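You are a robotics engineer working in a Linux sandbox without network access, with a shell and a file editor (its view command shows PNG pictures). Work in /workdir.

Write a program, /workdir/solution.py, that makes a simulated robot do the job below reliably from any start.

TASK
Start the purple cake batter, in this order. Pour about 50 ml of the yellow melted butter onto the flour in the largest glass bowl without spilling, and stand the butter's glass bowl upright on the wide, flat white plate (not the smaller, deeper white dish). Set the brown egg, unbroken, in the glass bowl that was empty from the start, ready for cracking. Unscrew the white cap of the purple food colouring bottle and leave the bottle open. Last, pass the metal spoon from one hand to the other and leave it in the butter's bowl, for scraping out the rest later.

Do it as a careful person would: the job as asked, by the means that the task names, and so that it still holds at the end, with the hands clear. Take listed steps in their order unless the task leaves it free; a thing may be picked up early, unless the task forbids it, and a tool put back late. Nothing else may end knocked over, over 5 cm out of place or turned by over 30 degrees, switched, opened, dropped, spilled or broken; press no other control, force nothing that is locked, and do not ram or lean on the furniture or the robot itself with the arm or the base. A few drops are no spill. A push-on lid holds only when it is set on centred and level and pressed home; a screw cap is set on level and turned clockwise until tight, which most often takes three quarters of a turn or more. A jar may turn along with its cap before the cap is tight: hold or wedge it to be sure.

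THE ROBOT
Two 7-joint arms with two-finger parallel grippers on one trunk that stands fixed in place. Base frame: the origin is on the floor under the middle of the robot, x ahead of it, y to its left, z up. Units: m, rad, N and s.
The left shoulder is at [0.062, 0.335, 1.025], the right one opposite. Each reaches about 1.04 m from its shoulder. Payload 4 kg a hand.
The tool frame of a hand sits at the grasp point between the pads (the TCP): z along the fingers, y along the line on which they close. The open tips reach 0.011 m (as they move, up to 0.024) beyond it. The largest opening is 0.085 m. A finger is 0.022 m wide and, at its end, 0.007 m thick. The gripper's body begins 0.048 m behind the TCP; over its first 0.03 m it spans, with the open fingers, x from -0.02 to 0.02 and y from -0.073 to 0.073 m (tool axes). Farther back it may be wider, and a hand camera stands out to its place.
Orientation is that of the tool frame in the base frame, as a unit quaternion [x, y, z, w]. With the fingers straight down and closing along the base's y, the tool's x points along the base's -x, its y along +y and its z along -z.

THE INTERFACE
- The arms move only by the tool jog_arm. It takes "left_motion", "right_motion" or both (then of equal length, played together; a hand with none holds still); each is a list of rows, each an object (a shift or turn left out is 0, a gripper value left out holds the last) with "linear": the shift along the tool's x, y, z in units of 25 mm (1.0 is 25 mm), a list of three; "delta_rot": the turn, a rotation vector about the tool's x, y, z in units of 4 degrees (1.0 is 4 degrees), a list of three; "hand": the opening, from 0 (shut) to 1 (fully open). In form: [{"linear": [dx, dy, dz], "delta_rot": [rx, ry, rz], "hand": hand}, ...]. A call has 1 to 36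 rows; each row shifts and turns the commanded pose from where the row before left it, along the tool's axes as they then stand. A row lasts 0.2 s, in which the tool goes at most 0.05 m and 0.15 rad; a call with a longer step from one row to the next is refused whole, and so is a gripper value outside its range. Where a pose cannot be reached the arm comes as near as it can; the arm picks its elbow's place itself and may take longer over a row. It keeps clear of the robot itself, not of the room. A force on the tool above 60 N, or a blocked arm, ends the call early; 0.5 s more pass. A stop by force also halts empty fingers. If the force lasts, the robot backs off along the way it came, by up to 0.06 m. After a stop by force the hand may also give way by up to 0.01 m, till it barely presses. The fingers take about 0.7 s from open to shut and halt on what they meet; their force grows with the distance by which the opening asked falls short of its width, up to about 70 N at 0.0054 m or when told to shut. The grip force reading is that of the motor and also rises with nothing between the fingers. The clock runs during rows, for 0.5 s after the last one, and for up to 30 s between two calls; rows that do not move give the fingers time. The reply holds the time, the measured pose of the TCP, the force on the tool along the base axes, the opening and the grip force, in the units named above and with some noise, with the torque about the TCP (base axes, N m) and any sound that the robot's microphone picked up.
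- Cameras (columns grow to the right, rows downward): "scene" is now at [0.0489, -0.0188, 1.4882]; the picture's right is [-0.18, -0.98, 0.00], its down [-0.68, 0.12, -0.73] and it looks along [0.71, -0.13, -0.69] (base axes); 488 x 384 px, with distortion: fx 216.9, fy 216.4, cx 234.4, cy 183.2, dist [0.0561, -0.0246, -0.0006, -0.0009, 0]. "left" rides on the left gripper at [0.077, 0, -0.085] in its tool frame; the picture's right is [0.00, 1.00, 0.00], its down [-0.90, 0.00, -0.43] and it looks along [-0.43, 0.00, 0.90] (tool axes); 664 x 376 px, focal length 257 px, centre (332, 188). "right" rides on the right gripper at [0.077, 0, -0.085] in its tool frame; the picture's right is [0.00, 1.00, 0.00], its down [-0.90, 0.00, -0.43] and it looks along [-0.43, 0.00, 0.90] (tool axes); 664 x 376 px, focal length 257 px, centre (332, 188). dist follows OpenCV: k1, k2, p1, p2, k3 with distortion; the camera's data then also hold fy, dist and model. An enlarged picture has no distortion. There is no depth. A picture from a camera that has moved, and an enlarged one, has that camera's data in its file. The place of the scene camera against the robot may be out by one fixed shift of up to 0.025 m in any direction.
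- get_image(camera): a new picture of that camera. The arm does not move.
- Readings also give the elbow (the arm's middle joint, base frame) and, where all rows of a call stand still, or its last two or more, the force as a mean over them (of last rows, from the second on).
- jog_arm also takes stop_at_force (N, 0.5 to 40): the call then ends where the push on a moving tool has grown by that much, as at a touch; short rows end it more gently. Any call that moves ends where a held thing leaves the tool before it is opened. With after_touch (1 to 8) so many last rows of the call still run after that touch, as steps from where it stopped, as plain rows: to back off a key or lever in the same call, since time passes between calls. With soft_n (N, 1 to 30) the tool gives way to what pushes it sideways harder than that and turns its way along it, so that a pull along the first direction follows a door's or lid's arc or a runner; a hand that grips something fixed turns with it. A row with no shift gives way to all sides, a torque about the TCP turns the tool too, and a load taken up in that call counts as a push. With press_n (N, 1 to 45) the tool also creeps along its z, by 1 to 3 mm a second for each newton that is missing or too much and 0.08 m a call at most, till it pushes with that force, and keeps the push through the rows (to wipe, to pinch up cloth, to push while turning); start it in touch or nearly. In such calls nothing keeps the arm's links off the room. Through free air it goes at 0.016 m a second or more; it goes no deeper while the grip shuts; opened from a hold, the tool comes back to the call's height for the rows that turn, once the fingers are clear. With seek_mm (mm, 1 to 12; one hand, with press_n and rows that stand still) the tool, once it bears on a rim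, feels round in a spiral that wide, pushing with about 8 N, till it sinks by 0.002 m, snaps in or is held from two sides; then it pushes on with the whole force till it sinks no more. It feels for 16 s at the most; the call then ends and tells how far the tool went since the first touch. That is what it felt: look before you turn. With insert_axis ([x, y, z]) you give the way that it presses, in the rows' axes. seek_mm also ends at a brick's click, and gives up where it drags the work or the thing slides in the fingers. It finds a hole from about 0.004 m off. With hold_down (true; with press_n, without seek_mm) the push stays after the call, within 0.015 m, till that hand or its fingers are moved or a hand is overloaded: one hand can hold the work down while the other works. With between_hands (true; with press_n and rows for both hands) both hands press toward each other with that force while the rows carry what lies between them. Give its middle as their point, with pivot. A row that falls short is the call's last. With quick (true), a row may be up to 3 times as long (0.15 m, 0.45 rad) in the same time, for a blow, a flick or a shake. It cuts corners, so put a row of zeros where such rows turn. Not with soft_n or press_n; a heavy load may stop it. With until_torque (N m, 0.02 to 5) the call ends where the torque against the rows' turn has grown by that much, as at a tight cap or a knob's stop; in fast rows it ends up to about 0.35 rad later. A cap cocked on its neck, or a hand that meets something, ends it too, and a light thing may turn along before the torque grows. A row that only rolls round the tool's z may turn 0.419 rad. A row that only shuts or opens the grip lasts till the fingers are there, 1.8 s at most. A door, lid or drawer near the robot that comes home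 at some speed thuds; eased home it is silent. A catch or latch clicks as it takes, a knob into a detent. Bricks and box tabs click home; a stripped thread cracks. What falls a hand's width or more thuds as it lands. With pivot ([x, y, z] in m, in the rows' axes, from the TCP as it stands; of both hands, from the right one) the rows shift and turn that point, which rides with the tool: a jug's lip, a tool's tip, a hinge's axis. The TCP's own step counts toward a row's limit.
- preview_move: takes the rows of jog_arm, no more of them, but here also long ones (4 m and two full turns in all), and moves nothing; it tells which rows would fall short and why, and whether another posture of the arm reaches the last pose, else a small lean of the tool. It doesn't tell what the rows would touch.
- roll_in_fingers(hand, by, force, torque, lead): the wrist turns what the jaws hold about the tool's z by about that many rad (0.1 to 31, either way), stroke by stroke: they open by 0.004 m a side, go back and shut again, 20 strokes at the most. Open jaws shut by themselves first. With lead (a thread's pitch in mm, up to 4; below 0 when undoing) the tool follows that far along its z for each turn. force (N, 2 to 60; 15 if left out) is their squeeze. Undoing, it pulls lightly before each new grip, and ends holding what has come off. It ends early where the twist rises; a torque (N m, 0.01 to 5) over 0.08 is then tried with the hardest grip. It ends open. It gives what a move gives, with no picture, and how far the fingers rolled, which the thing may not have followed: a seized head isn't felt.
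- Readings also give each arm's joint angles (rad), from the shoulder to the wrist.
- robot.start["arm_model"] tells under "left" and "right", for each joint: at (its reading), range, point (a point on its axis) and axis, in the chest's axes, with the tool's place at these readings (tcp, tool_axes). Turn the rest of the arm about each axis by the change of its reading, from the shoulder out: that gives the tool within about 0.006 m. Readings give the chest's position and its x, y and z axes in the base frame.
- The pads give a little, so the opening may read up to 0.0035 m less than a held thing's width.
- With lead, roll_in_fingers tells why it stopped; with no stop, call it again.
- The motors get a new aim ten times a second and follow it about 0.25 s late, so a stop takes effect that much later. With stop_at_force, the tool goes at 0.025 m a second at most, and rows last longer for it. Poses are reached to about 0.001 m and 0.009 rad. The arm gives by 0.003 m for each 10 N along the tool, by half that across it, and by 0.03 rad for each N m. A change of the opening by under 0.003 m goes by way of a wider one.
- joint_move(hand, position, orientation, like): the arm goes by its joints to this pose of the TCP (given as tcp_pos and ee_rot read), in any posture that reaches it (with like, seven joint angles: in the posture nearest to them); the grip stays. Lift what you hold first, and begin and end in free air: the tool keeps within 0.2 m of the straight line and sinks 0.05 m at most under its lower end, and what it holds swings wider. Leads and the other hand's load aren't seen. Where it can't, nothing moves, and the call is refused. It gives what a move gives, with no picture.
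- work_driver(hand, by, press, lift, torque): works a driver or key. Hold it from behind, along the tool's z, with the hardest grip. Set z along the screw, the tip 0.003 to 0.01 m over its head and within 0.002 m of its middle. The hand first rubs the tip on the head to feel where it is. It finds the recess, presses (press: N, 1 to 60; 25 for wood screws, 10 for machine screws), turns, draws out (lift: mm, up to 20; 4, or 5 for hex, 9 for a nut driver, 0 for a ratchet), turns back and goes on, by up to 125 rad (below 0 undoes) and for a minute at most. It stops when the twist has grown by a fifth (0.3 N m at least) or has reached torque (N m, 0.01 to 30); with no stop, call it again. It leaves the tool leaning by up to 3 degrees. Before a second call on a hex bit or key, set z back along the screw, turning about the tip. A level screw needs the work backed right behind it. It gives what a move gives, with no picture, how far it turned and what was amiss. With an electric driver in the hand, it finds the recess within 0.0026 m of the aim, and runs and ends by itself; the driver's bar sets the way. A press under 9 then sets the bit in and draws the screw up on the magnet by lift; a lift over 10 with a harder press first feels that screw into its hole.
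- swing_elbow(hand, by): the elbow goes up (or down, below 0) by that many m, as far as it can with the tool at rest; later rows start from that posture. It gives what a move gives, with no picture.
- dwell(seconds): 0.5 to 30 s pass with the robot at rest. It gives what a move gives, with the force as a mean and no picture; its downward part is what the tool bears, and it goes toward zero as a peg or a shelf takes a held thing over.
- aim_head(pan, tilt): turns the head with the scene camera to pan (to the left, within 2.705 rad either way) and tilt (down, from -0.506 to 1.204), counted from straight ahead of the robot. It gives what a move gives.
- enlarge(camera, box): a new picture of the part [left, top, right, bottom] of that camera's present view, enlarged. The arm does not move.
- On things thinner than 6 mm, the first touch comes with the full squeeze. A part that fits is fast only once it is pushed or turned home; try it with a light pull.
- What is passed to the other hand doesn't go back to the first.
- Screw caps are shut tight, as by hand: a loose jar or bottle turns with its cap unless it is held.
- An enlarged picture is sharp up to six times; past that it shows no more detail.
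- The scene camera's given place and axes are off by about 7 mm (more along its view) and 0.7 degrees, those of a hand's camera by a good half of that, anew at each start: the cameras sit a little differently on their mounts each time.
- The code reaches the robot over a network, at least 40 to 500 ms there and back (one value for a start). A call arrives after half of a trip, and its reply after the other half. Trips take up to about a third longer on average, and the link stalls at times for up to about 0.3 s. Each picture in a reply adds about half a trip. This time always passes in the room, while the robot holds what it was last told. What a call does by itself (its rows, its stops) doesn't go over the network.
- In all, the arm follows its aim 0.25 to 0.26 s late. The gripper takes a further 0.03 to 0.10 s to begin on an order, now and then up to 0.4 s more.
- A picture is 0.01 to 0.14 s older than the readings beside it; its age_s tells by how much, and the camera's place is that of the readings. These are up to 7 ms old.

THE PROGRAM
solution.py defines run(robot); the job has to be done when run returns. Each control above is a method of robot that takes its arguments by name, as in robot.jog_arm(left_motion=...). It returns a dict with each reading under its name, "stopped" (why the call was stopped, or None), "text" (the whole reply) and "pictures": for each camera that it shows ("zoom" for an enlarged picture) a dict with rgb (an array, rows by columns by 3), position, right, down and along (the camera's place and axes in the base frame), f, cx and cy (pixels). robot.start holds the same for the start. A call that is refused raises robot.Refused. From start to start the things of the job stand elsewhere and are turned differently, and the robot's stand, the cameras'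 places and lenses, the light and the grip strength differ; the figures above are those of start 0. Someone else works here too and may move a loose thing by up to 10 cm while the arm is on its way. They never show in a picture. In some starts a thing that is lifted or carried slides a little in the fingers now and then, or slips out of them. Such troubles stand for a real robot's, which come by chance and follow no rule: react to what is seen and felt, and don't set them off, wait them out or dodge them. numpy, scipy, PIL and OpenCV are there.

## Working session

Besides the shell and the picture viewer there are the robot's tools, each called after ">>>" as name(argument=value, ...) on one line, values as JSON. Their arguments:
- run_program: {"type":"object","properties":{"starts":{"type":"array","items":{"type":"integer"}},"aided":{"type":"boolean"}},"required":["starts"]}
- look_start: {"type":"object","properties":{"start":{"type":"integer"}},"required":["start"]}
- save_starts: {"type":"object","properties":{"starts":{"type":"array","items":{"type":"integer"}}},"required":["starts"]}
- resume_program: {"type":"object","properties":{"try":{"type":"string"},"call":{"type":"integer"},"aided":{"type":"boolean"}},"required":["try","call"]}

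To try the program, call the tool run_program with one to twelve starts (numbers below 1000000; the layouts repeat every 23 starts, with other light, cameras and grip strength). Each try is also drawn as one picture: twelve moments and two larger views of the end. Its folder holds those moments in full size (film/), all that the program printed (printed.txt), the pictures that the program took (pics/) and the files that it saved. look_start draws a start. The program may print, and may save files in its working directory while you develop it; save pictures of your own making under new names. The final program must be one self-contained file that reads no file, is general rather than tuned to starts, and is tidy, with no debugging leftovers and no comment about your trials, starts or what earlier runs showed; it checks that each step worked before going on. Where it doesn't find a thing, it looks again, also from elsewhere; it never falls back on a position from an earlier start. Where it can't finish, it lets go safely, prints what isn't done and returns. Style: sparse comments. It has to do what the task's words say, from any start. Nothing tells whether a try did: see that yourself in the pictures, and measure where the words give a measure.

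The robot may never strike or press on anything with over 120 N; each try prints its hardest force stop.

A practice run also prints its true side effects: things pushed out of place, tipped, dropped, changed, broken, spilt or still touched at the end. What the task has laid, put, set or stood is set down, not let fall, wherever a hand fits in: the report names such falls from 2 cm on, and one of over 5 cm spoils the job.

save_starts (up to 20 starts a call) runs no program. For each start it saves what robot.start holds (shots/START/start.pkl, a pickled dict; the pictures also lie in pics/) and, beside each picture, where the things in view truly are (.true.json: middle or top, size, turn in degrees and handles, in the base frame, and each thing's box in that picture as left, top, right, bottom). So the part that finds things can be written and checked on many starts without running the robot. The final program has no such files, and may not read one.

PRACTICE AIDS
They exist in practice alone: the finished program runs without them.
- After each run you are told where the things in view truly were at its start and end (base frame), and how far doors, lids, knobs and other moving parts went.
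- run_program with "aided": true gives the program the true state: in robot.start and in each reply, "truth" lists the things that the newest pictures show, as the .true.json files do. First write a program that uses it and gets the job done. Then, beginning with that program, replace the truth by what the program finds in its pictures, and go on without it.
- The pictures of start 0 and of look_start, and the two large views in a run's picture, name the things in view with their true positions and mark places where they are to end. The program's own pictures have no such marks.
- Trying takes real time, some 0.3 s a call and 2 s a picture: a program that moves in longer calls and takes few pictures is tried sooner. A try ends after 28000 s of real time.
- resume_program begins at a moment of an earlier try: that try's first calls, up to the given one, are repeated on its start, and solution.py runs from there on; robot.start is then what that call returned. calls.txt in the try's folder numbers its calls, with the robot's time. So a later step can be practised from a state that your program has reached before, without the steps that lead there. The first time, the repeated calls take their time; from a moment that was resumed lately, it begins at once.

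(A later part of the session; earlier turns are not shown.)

```bash
cd /workdir; ls -R runs/003_start0 | head -60; cat runs/003_start0/calls.txt | cut -c1-200; cut -c1-900 runs/003_start0/printed.txt | head -120
```

```text
runs/003_start0:
calls.txt
film
film.png
pics
printed.txt
solution.py

runs/003_start0/film:
00_0s.png
01_8s.png
02_11s.png
03_16s.png
04_22s.png
05_27s.png
06_27s.png
07_38s.png
08_49s.png
09_79s.png
10_110s.png
11_110s.png

runs/003_start0/pics:
000_left.json
000_left.png
000_right.json
000_right.png
000_scene.json
000_scene.png
003_right.json
003_right.png
004_zoom.json
004_zoom.png
010_scene.json
010_scene.png
011_zoom.json
011_zoom.png
012_zoom.json
012_zoom.png
013_zoom.json
013_zoom.png
014_zoom.json
014_zoom.png
015_zoom.json
015_zoom.png
1 0.1 s preview_move
2 3.8 s jog_arm
3 3.9 s get_image
4 4.2 s enlarge
5 4.4 s preview_move
6 7.9 s jog_arm
7 8.1 s preview_move
8 10.5 s jog_arm
9 10.7 s get_image
10 10.9 s enlarge
11 11.2 s enlarge
12 11.4 s enlarge
13 11.7 s enlarge
14 11.9 s enlarge
15 13.2 s dwell
16 15.9 s dwell
17 21.5 s dwell
18 27.2 s dwell
19 37.9 s dwell
20 48.5 s dwell
21 79.2 s dwell
22 109.8 s dwell
/workdir/runs/003_start0 3.13.15 (main, Aug  5 2026, 12:25:43) [GCC 15.3.0] ['Refused', 'start']
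dict_keys(['stopped', 'text', 'time_s', 'left_tcp_pos', 'left_ee_rot', 'left_contact_force', 'left_torque', 'left_opening', 'left_grip_force', 'left_joint angles', 'left_elbow', 'right_tcp_pos', 'right_ee_rot', 'right_contact_force', 'right_torque', 'right_opening', 'right_grip_force', 'right_joint angles', 'right_elbow', 'chest position', 'chest axes', 'head pan, tilt', 'truth', 'pictures', 'arm_model'])
preview every row is in reach
11 [ 0.62  -0.375  1.03 ] time_s: 3.8
left_tcp_pos: [0.3559, 0.1223, 1.1509]
left_ee_rot: [0.0, 1.0, 0.0, 0.0]
left_contact_force: [-0.2, 0.4, 0.0]
left_torque: [0.04, -0.02, 0.0]
left_opening: 0.0853
left_grip_force: 0.0
left_joint angles: [0.422, 0.122, -0.218, 1.396, 0.026, 1.627, 2.503]
left_elbow: [0.1056, 0.3143, 1.4446]
right_tcp_pos: [0.6205, -0.3746, 1.0314]
right_ee_rot: [0.0, 1.0, 0.002, -0.002]
right_contact_force: [-0.6, 0.2, 0.8]
right_torque: [-0.06, 0.0, -0.07]
right_opening: 0.0853
right_grip_force: 0.1
right_joint angles: [-0.276, 0.674, -0.426, 0.995, 0.258, 1.522, 3.063]
right_elbow: [0.3089, -0.4044, 1.3548]
right joints allow a turn about the tool's z of: [6.283, 0.0]
chest position: [-0.0, -0.0, 1.0249]
chest axes: [[1.0, 0.0, 0.0001], [0.0, 1.0, 0.0], [-0.0001, 0.0, 1.0]]
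head pan, tilt: [-0.176, 0.759] [] ['stopped', 'text', 'time_s', 'left_tcp_pos', 'left_ee_rot', 'left_contact_force', 'left_torque', 'left_opening', 'left_grip_force', 'left_joint angles', 'left_elbow', 'right_tcp_pos', 'right_ee_rot', 'right_contact_force', 'right_torque', 'right_opening', 'right_grip_force', 'right_joint angles', 'right_elbow', "right joints allow a turn about the tool's z of", 'chest position', 'chest axes', 'head pan, tilt', 'truth', 'pictures']
taken [{'name': 'glass butter bowl', 'centre': [0.72, -0.375, 0.878], 'size': [0.122, 0.122, 0.057], 'yaw': -65.0, 'tilt': 0, 'foot_top_z': [0.85, 0.907]}, {'name': 'large glass mixing bowl', 'centre': [0.823, -0.092, 0.895], 'size': [0.201, 0.201, 0.091], 'yaw': 104.0, 'tilt': 0, 'foot_top_z': [0.85, 0.941]}, {'name': 'side plate', 'centre': [0.488, -0.359, 0.86], 'size': [0.2, 0.197, 0.02], 'yaw': -71.0, 'tilt': 0, 'foot_top_z': [0.85, 0.87]}, {'name': 'egg', 'centre': [0.562, 0.322, 0.878], 'size': [0.043, 0.043, 0.057], 'yaw': -130.0, 'tilt': 0, 'foot_top_z': [0.85, 0.907]}, {'name': 'spare glass bowl', 'centre': [0.664, 0.166, 0.88], 'size': [0.14, 0.14, 0.061], 'yaw': 97.0, 'tilt': 0, 'foot_top_z': [0.85, 0.911]}, {'name': 'food colouring bottle', 'centre': [0.543, 0.071, 0.898], 'size': [0.033, 0.033, 0.096], 'yaw': -150.0, 'tilt': 0, 'foot_top_z': [0.85, 0.946]}, {'name': 'spoon'
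1.88 times; it has an f, cx and cy of its own {'position': array([ 0.5433, -0.3748,  1.1157]), 'right': array([ 3.e-04,  1.e+00, -1.e-04]), 'down': array([ 9.030e-01, -2.000e-04,  4.298e-01]), 'along': array([ 4.298e-01, -2.000e-04, -9.030e-01]), 'f': 483.6, 'cx': 332.0, 'cy': 109.0, 'age_s': 0.026, 'rgb': (376, 664, 3)}
preview every row is in reach
9 [0.35 0.45 1.15] time_s: 7.9
left_tcp_pos: [0.3501, 0.4492, 1.1498]
left_ee_rot: [0.001, 1.0, -0.003, 0.0]
left_contact_force: [1.0, -0.9, -0.3]
left_torque: [0.05, 0.02, -0.01]
left_opening: 0.0853
left_grip_force: 0.1
left_joint angles: [1.389, -0.401, 1.262, 1.553, 0.379, 1.707, 3.044]
left_elbow: [0.0399, 0.4867, 1.4154]
right_tcp_pos: [0.6202, -0.3746, 1.0313]
right_ee_rot: [0.0, 1.0, 0.0, 0.0]
right_contact_force: [0.1, 0.2, 0.1]
right_torque: [0.0, -0.01, 0.0]
right_opening: 0.0853
right_grip_force: 0.1
right_joint angles: [-0.276, 0.668, -0.424, 1.004, 0.258, 1.515, 3.061]
right_elbow: [0.3073, -0.4041, 1.3563]
left joints allow a turn about the tool's z of: [0.524, -6.283]
chest position: [0.0002, -0.0, 1.0249]
chest axes: [[1.0, 0.0, -0.0001], [0.0, 1.0, 0.0], [0.0001, 0.0, 1.0]]
head pan, tilt: [-0.176, 0.759] [] ['stopped', 'text', 'time_s', 'left_tcp_pos', 'left_ee_rot', 'left_contact_force', 'left_torque', 'left_opening', 'left_grip_force', 'left_joint angles', 'left_elbow', 'right_tcp_pos', 'right_ee_rot', 'right_contact_force', 'right_torque', 'right_opening', 'right_grip_force', 'right_joint angles', 'right_elbow', "left joints allow a turn about the tool's z of", 'chest position', 'chest axes', 'head pan, tilt', 'truth', 'pictures']
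preview every row is in reach
9 [ 0.35 -0.55  1.15] time_s: 10.5
left_tcp_pos: [0.3497, 0.4495, 1.15]
left_ee_rot: [0.0, 1.0, 0.0, 0.0]
left_contact_force: [-0.5, -0.3, 0.4]
left_torque: [0.0, 0.0, 0.0]
left_opening: 0.0853
left_grip_force: 0.0
left_joint angles: [1.386, -0.398, 1.258, 1.553, 0.38, 1.705, 3.044]
left_elbow: [0.0392, 0.4886, 1.4166]
right_tcp_pos: [0.35, -0.5516, 1.1474]
right_ee_rot: [0.0, 1.0, 0.0, 0.003]
right_contact_force: [-0.6, -0.4, -0.6]
right_torque: [0.0, 0.0, -0.01]
right_opening: 0.0853
right_grip_force: 0.1
right_joint angles: [-1.56, 0.653, -1.803, 1.382, 0.665, 1.855, 3.063]
right_elbow: [0.0476, -0.5794, 1.3616]
right joints allow a turn about the tool's z of: [6.283, -0.175]
chest position: [0.0001, -0.0, 1.0249]
chest axes: [[1.0, -0.0001, 0.0], [0.0001, 1.0, 0.0], [0.0, 0.0, 1.0]]
head pan, tilt: [-0.176, 0.759] [] ['stopped', 'text', 'time_s', 'left_tcp_pos', 'left_ee_rot', 'left_contact_force', 'left_torque', 'left_opening', 'left_grip_force', 'left_joint angles', 'left_elbow', 'right_tcp_pos', 'right_ee_rot', 'right_contact_force', 'right_torque', 'right_opening', 'right_grip_force', 'right_joint angles', 'right_elbow', "right joints allow a turn about the tool's z of", 'chest position', 'chest axes', 'head pan, tilt', 'truth', 'pictures']
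{'position': array([ 0.0489, -0.0188,  1.4882]), 'right': array([-0.1762, -0.9844,  0.    ]), 'down': array([-0.6771,  0.1212, -0.7259]), 'along': array([ 0.7145, -0.1279, -0.6878]), 'f': 1289.6, 'cx': 299.4, 'cy': 374.7, 'age_s': 0.032, 'rgb': (385, 488, 3)}
{'position': array([ 0.0489, -0.0187,  1.4882]), 'right': array([-0.1761, -0.9844,  0.    ]), 'down': array([-0.6771,  0.1212, -0.7259]), 'along': array([ 0.7145, -0.1279, -0.6878]), 'f': 1670.8, 'cx': -219.8, 'cy': 332.4, 'age_s': 0.048, 'rgb': (385, 488, 3)}
{'position': array([ 0.0489, -0.0187,  1.4882]), 'right': array([-0.1761, -0.9844,  0.    ]), 'down': array([-0.6771,  0.1212, -0.7259]), 'along': array([ 0.7145, -0.1279, -0.6878]), 'f': 1779.7, 'cx': 605.7, 'cy': -47.6, 'age_s': 0.031, 'rgb': (385, 488, 3)}
{'position': array([ 0.0489, -0.0187,  1.4882]), 'right': array([-0.1761, -0.9844,  0.    ]), 'down': array([-0.6771,  0.1211, -0.7259]), 'along': array([ 0.7145, -0.1278, -0.6878]), 'f': 1204.8, 'cx': 157.5, 'cy': -148.8, 'age_s': 0.038, 'rgb': (385, 488, 3)}
{'position': array([ 0.0489, -0.0187,  1.4882]), 'right': array([-0.1761, -0.9844,  0.    ]), 'down': array([-0.6771,  0.1211, -0.7259]), 'along': array([ 0.7145, -0.1278, -0.6878]), 'f': 1543.0, 'cx': 767.4, 'cy': 144.1, 'age_s': 0.031, 'rgb': (385, 488, 3)}
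0.5 13.2 [-0.7, -0.3, -0.2] [0.0, 0.01, 0.0] [1.0, -0.7, -0.2]
2 15.9 [0.2, 0.1, 0.0] [0.03, -0.01, -0.03] [0.2, 0.0, 0.3]
5 21.5 [-0.1, -0.1, -0.8] [-0.01, -0.01, -0.01] [-0.5, -0.8, 0.4]
5 27.2 [-0.7, -0.4, 0.5] [0.0, 0.0, 0.03] [0.0, 0.4, -0.6]
10 37.9 [0.5, -0.3, 1.3] [0.01, 0.01, -0.02] [0.4, -0.1, -0.6]
10 48.5 [0.1, -0.4, 0.6] [0.0, -0.02, 0.01] [-0.4, 0.0, -0.2]
30 79.2 [-0.2, -0.2, 0.0] [0.01, 0.01, 0.01] [-0.9, 0.1, -0.5]
30 109.8 [-0.2, 0.1, 0.0] [0.02, 0.0, 0.01] [-0.2, 0.6, -0.6]
time_s: 109.8
left_tcp_pos: [0.3497, 0.4495, 1.15]
left_ee_rot: [0.0, 1.0, 0.0, 0.0]
left_contact_force: [-0.2, 0.6, -0.6]
left_mean force: [0.01, 0.01, -0.02]
left_torque: [-0.04, -0.03, 0.01]
left_opening: 0.0853
left_grip_force: 0.0
left_joint angles: [1.386, -0.398, 1.258, 1.555, 0.38, 1.705, 3.044]
left_elbow: [0.0398, 0.4877, 1.416]
right_tcp_pos: [0.3502, -0.5515, 1.1476]
right_ee_rot: [0.0, 1.0, 0.001, 0.0]
right_contact_force: [-0.2, 0.1, 0.0]
right_mean force: [-0.05, 0.0, 0.02]
right_torque: [0.02, 0.0, 0.01]
right_opening: 0.0853
right_grip_force: 0.2
right_joint angles: [-1.553, 0.653, -1.796, 1.377, 0.665, 1.861, 3.063]
right_elbow: [0.0467, -0.5809, 1.3658]
chest position: [0.0001, -0.0, 1.0249]
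chest axes: [[1.0, 0.0, 0.0], [0.0, 1.0, 0.0], [0.0, 0.0, 1.0]]
head pan, tilt: [-0.176, 0.759]
```

```bash
cd /workdir; cat > dev/mont.py <<'E'
import cv2,numpy as np,sys
def montage(files,out,cols=3,w=None,label=True):
    ims=[cv2.imread(f) if isinstance(f,str) else f for f in files]
    W=w or max(i.shape[1] for i in ims)
    ims2=[]
    for f,i in zip(files,ims):
        s=W/i.shape[1]
        j=cv2.resize(i,None,fx=s,fy=s,interpolation=cv2.INTER_AREA if s<1 else cv2.INTER_CUBIC) if abs(s-1)>1e-6 else i.copy()
        if label and isinstance(f,str): cv2.putText(j,'/'.join(f.replace('/pics','').split('/')[-2:]),(3,12),0,0.4,(0,0,255),1)
        ims2.append(j)
    rows=[]
    for r in range(0,len(ims2),cols):
        row=ims2[r:r+cols];H=max(i.shape[0] for i in row)
        c=np.zeros((H,W*cols,3),np.uint8)
        for k,i in enumerate(row): c[:i.shape[0],k*W:k*W+min(W,i.shape[1])]=i[:,:W]
        rows.append(c)
    cv2.imwrite(out,np.vstack(rows))
if __name__=='__main__':
    montage(sys.argv[3:],'dev/m.png',int(sys.argv[1]),int(sys.argv[2]) or None)
E
P=runs/003_start0/pics; python3 dev/mont.py 3 600 $P/003_right.png $P/004_zoom.png $P/010_scene.png $P/01[1-5]_zoom.png
```

```text
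(no output)
```

View /workdir/dev/m.png

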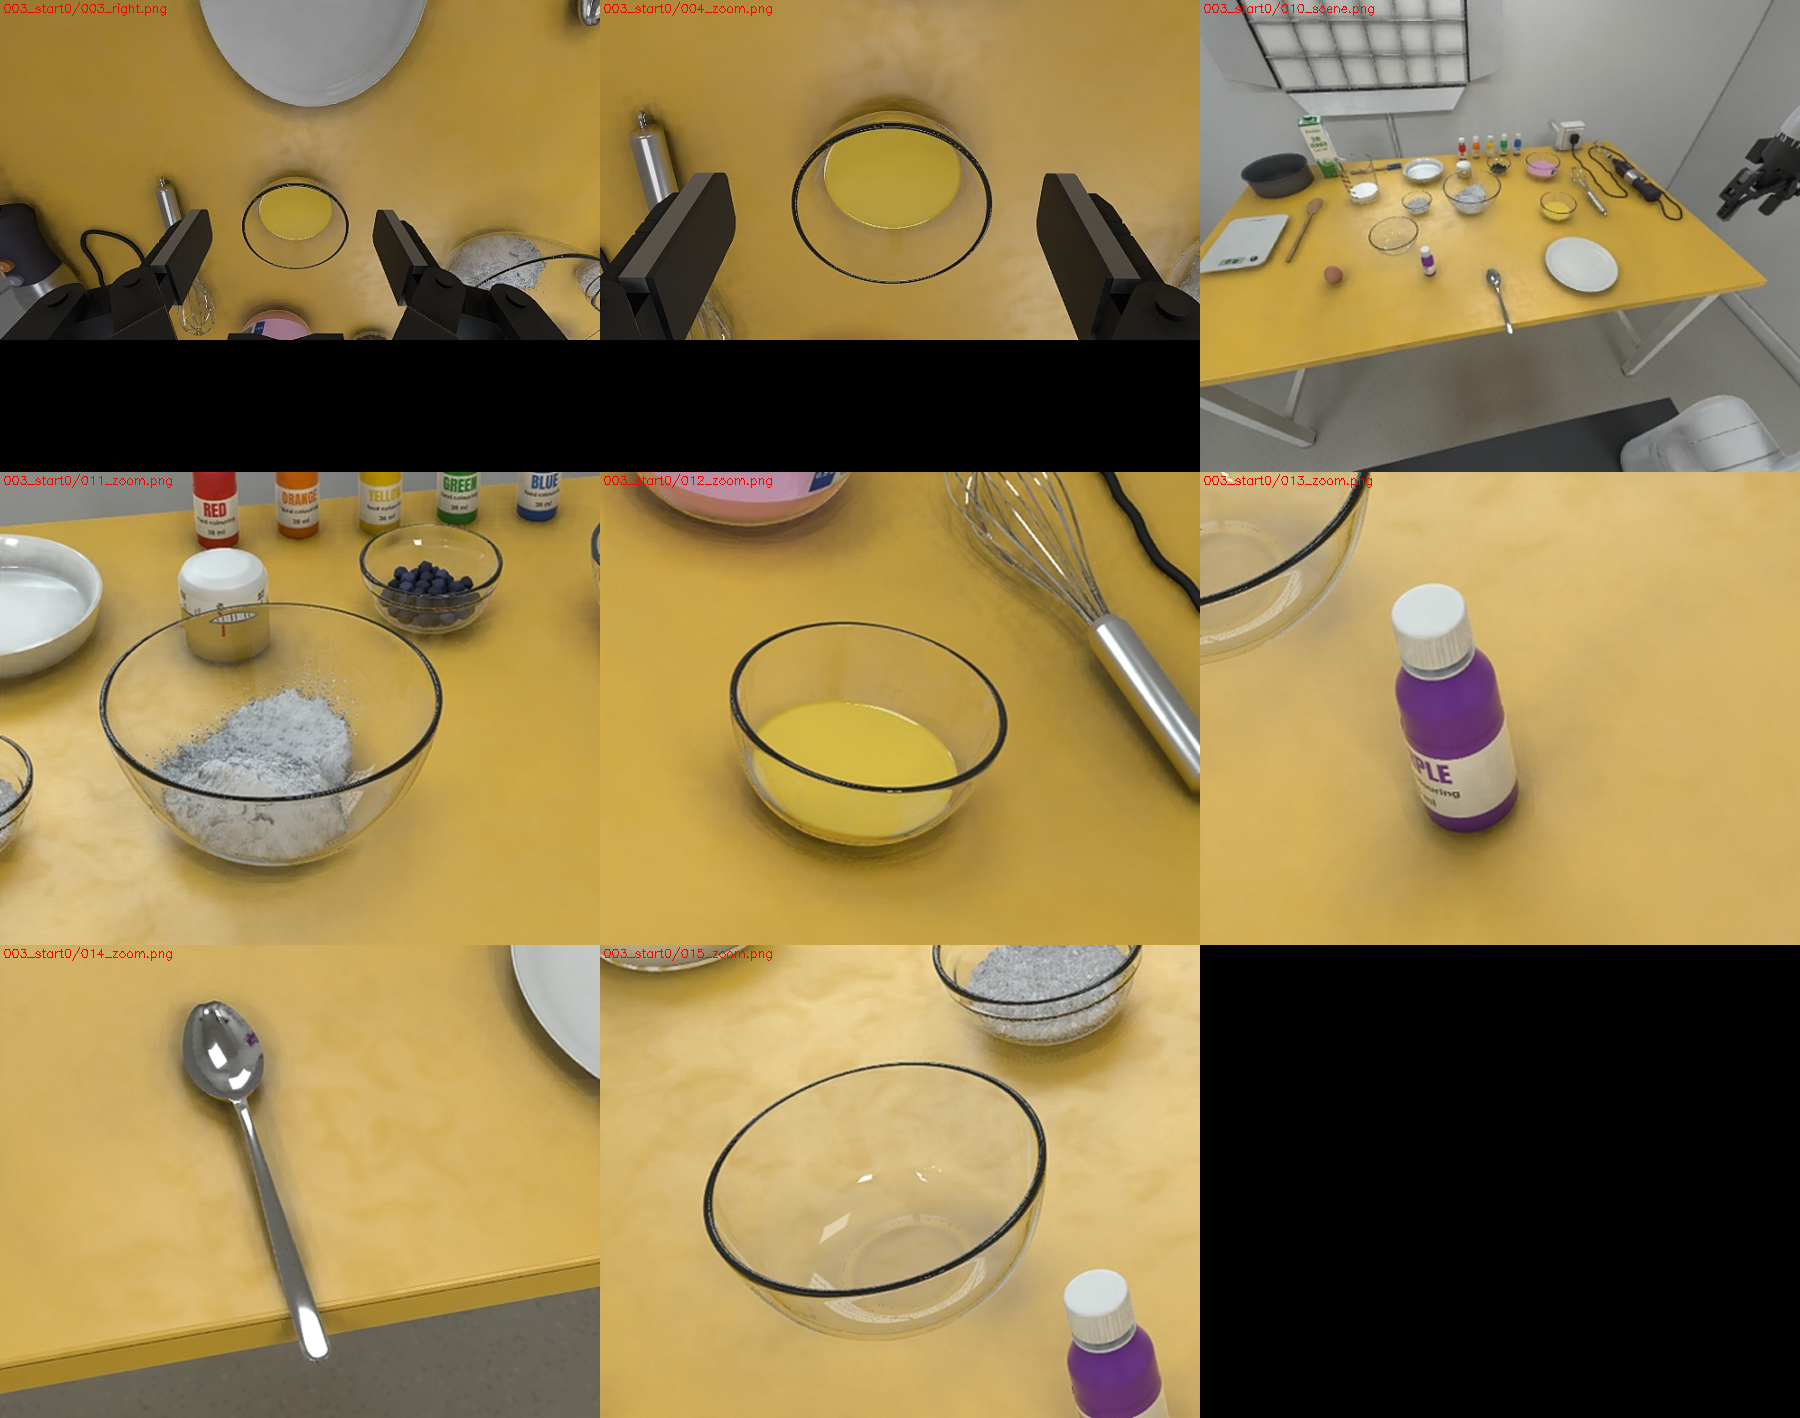

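```bash
cd /workdir; mkdir -p dev/src; cat > dev/src/a_geom.py <<'E'
"""Start the cake batter: pour the butter, place the egg, open the colouring, hand over the spoon."""
import itertools
from dataclasses import dataclass

import cv2
import numpy as np
from scipy import ndimage
from scipy.optimize import least_squares
from scipy.spatial.transform import Rotation

X, Y, Z = np.eye(3)
HANDS = ("left", "right")
deg = np.radians


class Trouble(Exception):
    """A step that could not be done."""


# ---------------------------------------------------------------- geometry

def unit(v):
    v = np.asarray(v, float)
    return v / np.linalg.norm(v)


def norm(v):
    return float(np.linalg.norm(v))


def heading(angle):
    return np.array([np.cos(angle), np.sin(angle), 0.0])


def bearing(v):
    return float(np.arctan2(v[1], v[0]))


def wrap(angle):
    return (angle + np.pi) % (2 * np.pi) - np.pi


def at_height(p, z):
    return np.array([p[0], p[1], z])


def turn(vector):
    return cv2.Rodrigues(np.asarray(vector, float))[0]


def turn_of(matrix):
    return Rotation.from_matrix(matrix).as_rotvec()


def angle_between(a, b):
    return float(np.arccos(np.clip(unit(a) @ unit(b), -1, 1)))


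def axes(z, x):
    """Rotation with this z axis and its x axis as near to x as can be."""
    z = unit(z)
    x = unit(x - (x @ z) * z)
    return np.column_stack([x, np.cross(z, x), z])


def downward(yaw, lean=0.0):
    """Fingers down, camera side toward yaw; lean swings the fingertips toward the camera side."""
    return axes(-Z * np.cos(lean) + heading(yaw) * np.sin(lean), heading(yaw) * np.cos(lean) + Z * np.sin(lean))


@dataclass
class Pose:
    p: np.ndarray
    R: np.ndarray

    def __matmul__(self, other):
        return Pose(self.p + self.R @ other.p, self.R @ other.R)

    def inverse(self):
        return Pose(-self.R.T @ self.p, self.R.T)

    def apply(self, points):
        return np.asarray(points) @ self.R.T + self.p

    def shifted(self, by):
        return Pose(self.p + by, self.R)

    def backed(self, distance):
        return self.shifted(-distance * self.R[:, 2])

    def raised_to(self, z):
        return Pose(at_height(self.p, z), self.R)

    def turned(self, vector, about=None):
        about = self.p if about is None else about
        R = turn(vector)
        return Pose(about + R @ (self.p - about), R @ self.R)

    def toward(self, other, share):
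        return Pose(self.p + share * (other.p - self.p), self.R @ turn(share * turn_of(self.R.T @ other.R)))

    def gap(self, other):
        return norm(other.p - self.p), norm(turn_of(self.R.T @ other.R))


def sample_path(poses, step, step_angle, ease=0):
    """Poses along a polyline, at most one step apart, gathering and losing speed over `ease` rows."""
    lengths = [max(d / step, a / step_angle, 1e-6) for d, a in (u.gap(v) for u, v in zip(poses, poses[1:]))]
    marks = np.concatenate([[0], np.cumsum(lengths)])
    for count in itertools.count(max(1, int(np.ceil(marks[-1] - 1e-3)))):
        rows = np.arange(1, count + 1)
        speeds = np.minimum(1, np.minimum(rows, rows[::-1]) / (ease + 1))
        if speeds.sum() >= marks[-1] - 1e-3:
            break
    path = []
    for s in np.cumsum(speeds) / speeds.sum() * marks[-1]:
        k = min(np.searchsorted(marks, s, side="right") - 1, len(lengths) - 1)
        path.append(poses[k].toward(poses[k + 1], (s - marks[k]) / lengths[k]))
    return path


class Chain:
    """Kinematics of one arm."""

    def __init__(self, model, chest):
        self.q0 = np.array(model["at"])
        self.low, self.high = np.array(model["range"]).T
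        self.points = chest.apply(model["point"])
        self.axes = np.array(model["axis"]) @ chest.R.T
        self.axes /= np.linalg.norm(self.axes, axis=1, keepdims=True)
        tool = np.array(model["tool_axes"])
        self.tool = chest @ Pose(np.array(model["tcp"]), axes(tool[2], tool[0]))
        self.shoulder = self.points[1]
        self.sense = np.sign(self.axes[0, 2])

    def forward(self, q):
        R, t = np.eye(3), np.zeros(3)
        points, directions = np.empty((7, 3)), np.empty((7, 3))
        for i in range(7):
            points[i], directions[i] = R @ self.points[i] + t, R @ self.axes[i]
            step = turn(directions[i] * (q[i] - self.q0[i]))
            R, t = step @ R, step @ (t - points[i]) + points[i]
        return Pose(t, R) @ self.tool, points, directions

    def solve(self, goal, q, settle=0.0, rounds=40):
        """Joint angles near q that reach the goal, or None; settle draws the elbow up meanwhile."""
        q = np.array(q, float)
        for k in range(rounds):
            pose, points, directions = self.forward(q)
            error = np.concatenate([goal.p - pose.p, 0.3 * turn_of(goal.R @ pose.R.T)])
            pull = settle if k < rounds // 2 else 0.0
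            if not pull and norm(error) < 5e-4:
                return q
            J = np.vstack([np.cross(directions, pose.p - points).T, 0.3 * directions.T])
            inverse = J.T @ np.linalg.inv(J @ J.T + 4e-4 * np.eye(6))
            dq = inverse @ error
            if pull:
                dq += (np.eye(7) - inverse @ J) @ (-pull * q * [0, 0, 1, 0, 0.1, 0, 0])
            q = np.clip(q + dq * min(1, 0.5 / (np.abs(dq).max() + 1e-9)), self.low, self.high)
        return None

    def margin(self, q):
        """Room left to the joints' limits and to a stretched elbow, in rad."""
        return float(min((q - self.low).min(), (self.high - q).min(), q[3] - 0.15))

    def postures(self, goal):
        """Elbow-up postures that reach the goal, one for each way of the wrist."""
        wrist = goal.backed(norm(self.tool.p - self.points[5])).p
        upper, lower = norm(self.points[3] - self.points[1]), norm(self.points[5] - self.points[3])
        span = wrist - self.shoulder
        reach = norm(span)
        if not abs(upper - lower) + 0.05 < reach < upper + lower:
            return []
        bend = np.arccos((reach ** 2 - upper ** 2 - lower ** 2) / (2 * upper * lower))
        slope = np.arccos(span[2] / reach) - np.arcsin(lower * np.sin(bend) / reach)
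        q = np.array([self.sense * bearing(span), slope, 0, bend, 0, 0, 0])
        straight, _, directions = self.forward(q)
        forearm = straight.R[:, 2]
        found = []
        for sign in (1, -1):
            pivot = sign * np.cross(forearm, goal.R[:, 2]) + 1e-6 * directions[5]
            q[4] = np.arctan2(np.cross(directions[5], pivot) @ directions[4], directions[5] @ pivot)
            q[5], q[6] = sign * angle_between(forearm, goal.R[:, 2]), 0
            bent, _, bent_directions = self.forward(q)
            q[6] = turn_of(goal.R @ bent.R.T) @ bent_directions[6]
            solved = self.solve(goal, np.clip(q, self.low, self.high))
            if solved is not None:
                found.append(solved)
        return found

    def track(self, q, poses):
        """Joint angles along a path of poses, or None where it leaves the arm's reach."""
        track = []
        for pose in poses:
            following = self.solve(pose, q, rounds=15)
            if following is None or np.abs(following - q).max() > 1.0:
                return None
            q = following
            track.append(q)
        return track
E
cat > dev/src/b_rig.py <<'E'


# ---------------------------------------------------------------- the robot

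FULL_OPENING = 0.085
ROW_SHIFT, ROW_TURN = 0.025, deg(4)


class Rig:
    """The robot's controls in terms of poses."""

    def __init__(self, robot):
        self.robot = robot
        self.state = dict(robot.start)
        chest = Pose(np.array(self.state["chest position"]), np.array(self.state["chest axes"]).T)
        self.chain = {hand: Chain(self.state["arm_model"][hand], chest) for hand in HANDS}
        self.mount = {name: Pose(np.zeros(3), np.eye(3)) for name in HANDS + ("scene",)}

    def call(self, name, **arguments):
        reply = getattr(self.robot, name)(**arguments)
        self.state.update(reply)
        return reply

    def pose(self, hand):
        return Pose(np.array(self.state[hand + "_tcp_pos"]), Rotation.from_quat(self.state[hand + "_ee_rot"]).as_matrix())

    def joints(self, hand):
        return np.array(self.state[hand + "_joint angles"])

    def opening(self, hand):
        return self.state[hand + "_opening"]

    def squeeze(self, hand):
        return self.state[hand + "_grip_force"]

    @staticmethod
    def rows(start, path):
        steps = [a.inverse() @ b for a, b in zip([start] + path, path)]
        return [{"linear": (s.p / ROW_SHIFT).tolist(), "delta_rot": (turn_of(s.R) / ROW_TURN).tolist()} for s in steps]

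    def jog(self, hand, rows, **options):
        return self.call("jog_arm", **{hand + "_motion": rows}, **options)

    def move(self, hand, *goals, speed=0.2, spin=0.65, ease=1, **options):
        """Go through the poses on straight lines; returns why the robot stopped early, if it did."""
        start = self.pose(hand)
        rows = self.rows(start, sample_path([start, *goals], 0.2 * speed, 0.2 * spin, ease))
        for first in range(0, len(rows), 36):
            reply = self.jog(hand, rows[first:first + 36], **options)
            if reply["stopped"]:
                return reply["stopped"]
        return None

    def grip(self, hand, width):
        self.jog(hand, [{"hand": float(np.clip(width / FULL_OPENING, 0, 1))}])
        return self.opening(hand)

    def weigh(self, hand, seconds):
        return np.array(self.call("dwell", seconds=seconds)[hand + "_mean force"])

    def swing(self, hand, goal, like):
        self.call("joint_move", hand=hand, position=goal.p.tolist(),
                  orientation=Rotation.from_matrix(goal.R).as_quat().tolist(), like=list(map(float, like)))
E
cat > dev/build.py <<'E'
import sys,glob
parts=sorted(glob.glob('/workdir/dev/src/*.py'))
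exp=sys.argv[1] if len(sys.argv)>1 else None
s=''.join(open(p).read() for p in parts)
if exp: s+='\n\n'+open('/workdir/dev/dbg.py').read()+'\n\n'+open(exp).read()
open('/workdir/solution.py','w').write(s)
open('/workdir/dev/sol.py','w').write(''.join(open(p).read() for p in parts))
compile(s,'solution.py','exec')
print('built',len(s.splitlines()),'lines')
E
cat > dev/dbg.py <<'E'
np.set_printoptions(precision=4, suppress=True, linewidth=200)
def truth(rig, name):
    for t in rig.state.get('truth', []):
        if t['name'] == name: return t
def show(rig, hand, tag=''):
    s=rig.state
    print(f"[{tag}] t={s['time_s']} {hand} p={s[hand+'_tcp_pos']} q={s[hand+'_joint angles']} F={s[hand+'_contact_force']} T={s[hand+'_torque']} open={s[hand+'_opening']} gf={s[hand+'_grip_force']} stop={s.get('stopped')}")
def extra(reply):
    return [l for l in reply['text'].split('\n') if not l.startswith(('left_','right_','time_s','chest','head pan'))]
def hop(rig, hand, goal):
    qs=rig.chain[hand].postures(goal)
    q=max(qs,key=rig.chain[hand].margin)
    rig.swing(hand,goal,q)
    show(rig,hand,'hop'); print('   wanted',q, goal.gap(rig.pose(hand)), extra(rig.state))
E
python3 dev/build.py; cd dev; cat > t1.py <<'E'
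from sol import *
import pickle,time
np.set_printoptions(precision=3, suppress=True, linewidth=200)
class Rb: pass
r=Rb(); r.start=pickle.load(open('../shots/0/start.pkl','rb'))
rig=Rig(r)
for h in HANDS:
    c=rig.chain[h]
    for i in (1,3,7):
        s=pickle.load(open(f'../shots/{i}/start.pkl','rb'))
        p,_,_=c.forward(s[h+'_joint angles']); print(h,p.p-s[h+'_tcp_pos'],turn_of(p.R@Rotation.from_quat(s[h+'_ee_rot']).as_matrix().T))
    for goal in [Pose(np.array([0.5,c.shoulder[1],1.1]),downward(0,0.4)),Pose(np.array([0.5,0,0.9]),downward(1.,0)),Pose(np.array([0.55,0,0.9]),downward(-np.sign(c.shoulder[1])*1.,1.3))]:
        t=time.time();print(c.postures(goal),time.time()-t)
E
python3 t1.py
```

```text
built 263 lines
left [-0. -0.  0.] [-0.001  0.001 -0.001]
left [-0.    -0.001  0.   ] [-0.002 -0.001 -0.001]
left [ 0.  0. -0.] [0.001 0.001 0.002]
[array([-0.01 ,  0.025,  0.009,  1.739, -0.009,  0.977,  0.023])] 0.018816709518432617
[array([ 0.641,  0.691,  0.   ,  1.34 ,  0.   ,  1.111, -1.641]), array([ 0.576,  0.697, -0.121,  1.337, -3.054, -1.113,  1.435])] 0.0075473785400390625
[array([ 0.296,  0.868,  0.083,  2.222, -2.362,  1.306,  3.054]), array([ 0.237,  0.868,  0.006,  2.219,  0.779, -1.264, -0.043])] 0.011298656463623047
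right [-0. -0.  0.] [-0. -0. -0.]
right [-0. -0.  0.] [-0.001 -0.    -0.001]
right [ 0.    -0.001 -0.   ] [-0.     0.001 -0.002]
[array([-0.004,  0.026,  0.004,  1.739, -0.004,  0.977,  0.009])] 0.017487287521362305
[array([ 0.641,  0.691,  0.   ,  1.34 , -0.   ,  1.11 ,  0.359]), array([ 0.71 ,  0.691,  0.121,  1.343,  3.054, -1.113, -2.72 ])] 0.009279489517211914
[array([ 0.295,  0.868,  0.083,  2.222, -2.362,  1.306,  3.054]), array([ 0.235,  0.869,  0.003,  2.219,  0.779, -1.263, -0.041])] 0.010540008544921875
```

```bash
cd /workdir; cat > dev/e1.py <<'E'
def zoom_at(rig,cam,pic,p,half):
    d=np.array(p)-pic['position']; z=d@pic['along']
    u=pic['cx']+pic['f']*(d@pic['right'])/z; v=pic['cy']+pic['f']*(d@pic['down'])/z
    H,W=pic['rgb'].shape[:2]; r=half*pic['f']/z
    return rig.call('enlarge',camera=cam,box=[int(max(0,u-r*W/H)),int(max(0,v-r)),int(min(W,u+r*W/H)),int(min(H,v+r))])
def run(robot):
    rig=Rig(robot)
    T={t['name']:np.array(t['centre']) for t in robot.start['truth']}
    hop(rig,'left',Pose(np.array([0.45,0.35,1.2]),downward(0,0.4)))
    hop(rig,'right',Pose(np.array([0.45,-0.35,1.2]),downward(0,0.4)))
    rig.call('get_image',camera='left'); rig.call('get_image',camera='right')
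    # low views of the bowls
    B=T['glass butter bowl']
    hop(rig,'right',Pose(np.array([0.40,-0.375,1.1]),downward(0,1.57)))
    print(rig.move('right',Pose(np.array([0.42,-0.375,0.93]),downward(0,1.57)))); show(rig,'right')
    pic=rig.call('get_image',camera='right')['pictures']['right']
    zoom_at(rig,'right',pic,B,0.05)
    zoom_at(rig,'right',pic,T['large glass mixing bowl'],0.07)
    print(rig.move('right',Pose(np.array([0.42,-0.375,1.1]),downward(0,1.57)),Pose(np.array([0.4,-0.25,1.15]),downward(1.57,1.57)))); show(rig,'right')
    # the left hand seen from the right
    for yaw in (0,-1.57):
      for w in (0.085,0.024):
        rig.move('left',Pose(np.array([0.4,0.2,1.1]),downward(yaw))); rig.grip('left',w); show(rig,'left'); print(rig.state['left_ee_rot'])
        pic=rig.call('get_image',camera='right')['pictures']['right']
        zoom_at(rig,'right',pic,[0.4,0.2,1.2],0.13)
    for w in (0.06,0.04,0.02,0.01,0.0):
        rig.grip('left',w); show(rig,'left',w)
    zoom_at(rig,'right',pic,[0.4,0.2,1.13],0.06)
    for k in range(8):
        rig.jog('left',[{}]); show(rig,'left','zero')
    for s in (1,1,1,1,1,3,3,3,3,3,10,10,10,10):
        r=rig.call('dwell',seconds=s); print(s,r['left_mean force'],r['right_mean force'])
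E
python3 dev/build.py dev/e1.py
```

```text
built 313 lines
```

>>> run_program(starts=[0], aided=true)

```text
start 0: the program crashed; ended at 16 s after 4 calls; force stops 0; side effects: none; picture: runs/004_start0/film.png
truly, at the start (base frame, m): glass butter bowl middle [0.72, -0.375, 0.878], turned -65.0 degrees; large glass mixing bowl middle [0.823, -0.092, 0.895], turned 104.0 degrees; side plate middle [0.488, -0.359, 0.86], turned -71.0 degrees; egg middle [0.562, 0.322, 0.878], turned -130.0 degrees; spare glass bowl middle [0.664, 0.166, 0.88], turned 97.0 degrees; food colouring bottle middle [0.543, 0.071, 0.898], turned -150.0 degrees; spoon middle [0.42, -0.106, 0.859], turned 4.0 degrees; bottle cap middle [0.543, 0.071, 0.941], turned -150.0 degrees
truly, at the end (base frame, m): glass butter bowl middle [0.72, -0.375, 0.878], turned -65.0 degrees; large glass mixing bowl middle [0.823, -0.092, 0.895], turned 104.0 degrees; side plate middle [0.488, -0.359, 0.86], turned -71.0 degrees; egg middle [0.562, 0.322, 0.878], turned -130.0 degrees; spare glass bowl middle [0.664, 0.166, 0.88], turned 97.0 degrees; food colouring bottle middle [0.543, 0.071, 0.898], turned -150.0 degrees; spoon middle [0.42, -0.106, 0.859], turned 4.0 degrees; bottle cap middle [0.543, 0.071, 0.941], turned -150.0 degrees; kitchen scale tare button middle [0.669, 0.555, 0.869], slid to -0.0 (shut 0.0, open 0.002)
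truly, parts that move: kitchen scale tare button slides from 0 (shut) to 2 (open) mm: -0 at the start, -0 to -0 on the way, -0 at the end
[hop] t=7.8 left p=[0.4498, 0.3504, 1.1999] q=[-0.073, -0.098, 0.009, 1.536, -0.035, 1.307, 0.089] F=[0.2, -0.7, 0.1] T=[-0.01, 0.0, 0.0] open=0.0853 gf=0.1 stop=None
   wanted [-0.0635 -0.0996  0.0132  1.5381 -0.0293  1.304   0.0788] (0.0004582575694956062, 0.004654146465387129) []
[hop] t=15.8 right p=[0.4504, -0.3502, 1.2] q=[0.023, -0.099, 0.093, 1.538, -0.023, 1.306, 0.075] F=[-0.2, 0.9, 0.8] T=[-0.03, -0.01, 0.01] open=0.0853 gf=0.0 stop=None
   wanted [-0.0732 -0.0989  0.005   1.5378 -0.031   1.3041  0.0803] (0.00044721359549998316, 0.005802217461309126) []
Traceback (most recent call last):
  File "solution.py", line 295, in run
    hop(rig,'right',Pose(np.array([0.40,-0.375,1.1]),downward(0,1.57)))
    ~~~^^^^^^^^^^^^^^^^^^^^^^^^^^^^^^^^^^^^^^^^^^^^^^^^^^^^^^^^^^^^^^^^
  File "solution.py", line 277, in hop
    q=max(qs,key=rig.chain[hand].margin)
ValueError: max() iterable argument is empty
```

```bash
cd /workdir; python3 - <<'E'
s=open('dev/e1.py').read()
a=s.index("    hop(rig,'right',Pose(np.array([0.40"); b=s.index("    pic=rig.call('get_image',camera='right')")
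s=s[:a]+"    hop(rig,'right',Pose(np.array([0.55,-0.375,1.1]),downward(0,1.3)))\n    print(rig.move('right',Pose(np.array([0.56,-0.375,0.90]),downward(0,1.5)))); show(rig,'right')\n"+s[b:]
s=s.replace("Pose(np.array([0.42,-0.375,1.1]),downward(0,1.57)),Pose(np.array([0.4,-0.25,1.15]),downward(1.57,1.57))","Pose(np.array([0.56,-0.375,1.1]),downward(0,1.4)),Pose(np.array([0.55,-0.25,1.15]),downward(0.8,1.4)),Pose(np.array([0.4,-0.15,1.15]),downward(1.57,1.57))")
open('dev/e1.py','w').write(s)
E
python3 dev/build.py dev/e1.py
```

```text
built 313 lines
```

>>> run_program(starts=[0], aided=true)

```text
start 0: the program ran to its end; ended at 126 s after 54 calls; force stops 0; side effects: none; picture: runs/005_start0/film.png
truly, at the start (base frame, m): glass butter bowl middle [0.72, -0.375, 0.878], turned -65.0 degrees; large glass mixing bowl middle [0.823, -0.092, 0.895], turned 104.0 degrees; side plate middle [0.488, -0.359, 0.86], turned -71.0 degrees; egg middle [0.562, 0.322, 0.878], turned -130.0 degrees; spare glass bowl middle [0.664, 0.166, 0.88], turned 97.0 degrees; food colouring bottle middle [0.543, 0.071, 0.898], turned -150.0 degrees; spoon middle [0.42, -0.106, 0.859], turned 4.0 degrees; bottle cap middle [0.543, 0.071, 0.941], turned -150.0 degrees
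truly, at the end (base frame, m): glass butter bowl middle [0.72, -0.375, 0.878], turned -65.0 degrees; large glass mixing bowl middle [0.823, -0.092, 0.895], turned 104.0 degrees; side plate middle [0.488, -0.359, 0.86], turned -71.0 degrees; egg middle [0.562, 0.322, 0.878], turned -130.0 degrees; spare glass bowl middle [0.664, 0.166, 0.88], turned 97.0 degrees; food colouring bottle middle [0.543, 0.071, 0.898], turned -150.0 degrees; spoon middle [0.42, -0.106, 0.859], turned 4.0 degrees; bottle cap middle [0.543, 0.071, 0.941], turned -150.0 degrees
truly, parts that move: kitchen scale tare button slides from 0 (shut) to 2 (open) mm: -0 at the start, -0 to -0 on the way, -0 at the end
 F=[0.6, 0.3, -1.1] T=[-0.02, 0.03, 0.02] open=0.0397 gf=0.1 stop=None
[0.02] t=47.5 left p=[0.3997, 0.2002, 1.1004] q=[0.038, 0.138, -0.377, 1.545, 0.049, 1.466, 1.15] F=[0.2, 0.7, 0.2] T=[0.0, 0.0, 0.0] open=0.0195 gf=0.0 stop=None
[0.01] t=48.5 left p=[0.3998, 0.2002, 1.1004] q=[0.038, 0.138, -0.377, 1.545, 0.049, 1.466, 1.15] F=[0.1, 0.6, 0.4] T=[0.03, 0.03, 0.0] open=0.0093 gf=0.0 stop=None
[0.0] t=49.6 left p=[0.3997, 0.2002, 1.1004] q=[0.038, 0.138, -0.377, 1.545, 0.049, 1.466, 1.152] F=[0.3, 0.4, 0.4] T=[0.01, 0.01, 0.01] open=0.0 gf=56.1 stop=None
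[zero] t=50.7 left p=[0.3998, 0.2002, 1.1004] q=[0.038, 0.138, -0.377, 1.545, 0.049, 1.466, 1.15] F=[0.0, -0.3, 0.8] T=[0.02, 0.01, 0.03] open=0.0 gf=56.1 stop=None
[zero] t=51.6 left p=[0.3997, 0.2002, 1.1004] q=[0.038, 0.138, -0.377, 1.545, 0.049, 1.466, 1.15] F=[0.1, 0.5, 1.0] T=[-0.01, -0.04, 0.0] open=0.0 gf=55.5 stop=None
[zero] t=52.5 left p=[0.3997, 0.2002, 1.1004] q=[0.038, 0.138, -0.377, 1.545, 0.049, 1.466, 1.15] F=[-0.2, 0.5, 0.8] T=[0.03, -0.02, -0.01] open=0.0 gf=56.3 stop=None
[zero] t=53.3 left p=[0.3997, 0.2002, 1.1004] q=[0.038, 0.138, -0.377, 1.545, 0.049, 1.466, 1.152] F=[0.3, 0.0, -0.2] T=[0.03, -0.01, 0.03] open=0.0 gf=55.7 stop=None
[zero] t=54.2 left p=[0.3998, 0.2002, 1.1004] q=[0.038, 0.138, -0.377, 1.545, 0.049, 1.466, 1.152] F=[-0.3, -0.4, 0.4] T=[-0.02, 0.01, 0.01] open=0.0 gf=56.0 stop=None
[zero] t=55.1 left p=[0.3998, 0.2002, 1.1004] q=[0.038, 0.138, -0.377, 1.545, 0.049, 1.466, 1.152] F=[0.5, -0.2, -1.4] T=[-0.01, 0.01, 0.02] open=0.0 gf=56.3 stop=None
[zero] t=56.0 left p=[0.3998, 0.2002, 1.1004] q=[0.038, 0.138, -0.377, 1.545, 0.049, 1.466, 1.15] F=[0.5, 0.6, -0.6] T=[-0.02, 0.01, -0.02] open=0.0 gf=55.7 stop=None
[zero] t=56.8 left p=[0.3997, 0.2002, 1.1004] q=[0.038, 0.138, -0.377, 1.545, 0.049, 1.466, 1.15] F=[1.0, -0.7, 0.1] T=[0.01, -0.06, 0.01] open=0.0 gf=56.3 stop=None
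1 [-0.11, -0.03, -0.09] [-0.05, -0.32, 0.11]
1 [-0.07, -0.11, 0.1] [0.05, 0.04, -0.23]
1 [-0.09, -0.16, -0.07] [-0.11, -0.16, 0.13]
1 [0.12, -0.19, -0.17] [-0.09, 0.0, -0.06]
1 [0.06, -0.14, -0.25] [0.17, -0.08, 0.14]
3 [0.0, -0.01, 0.22] [0.05, 0.03, -0.11]
3 [-0.06, -0.06, 0.02] [0.07, -0.09, 0.06]
3 [-0.05, 0.03, -0.08] [0.0, 0.17, -0.02]
3 [0.11, 0.0, -0.22] [0.01, -0.04, -0.12]
3 [0.18, -0.05, 0.08] [0.01, 0.13, -0.02]
10 [0.01, 0.01, -0.05] [-0.05, -0.03, -0.02]
10 [-0.03, -0.02, 0.05] [-0.01, 0.0, 0.02]
10 [-0.01, -0.01, 0.06] [0.0, 0.02, -0.09]
10 [-0.05, -0.06, 0.04] [-0.09, 0.02, -0.09]
```

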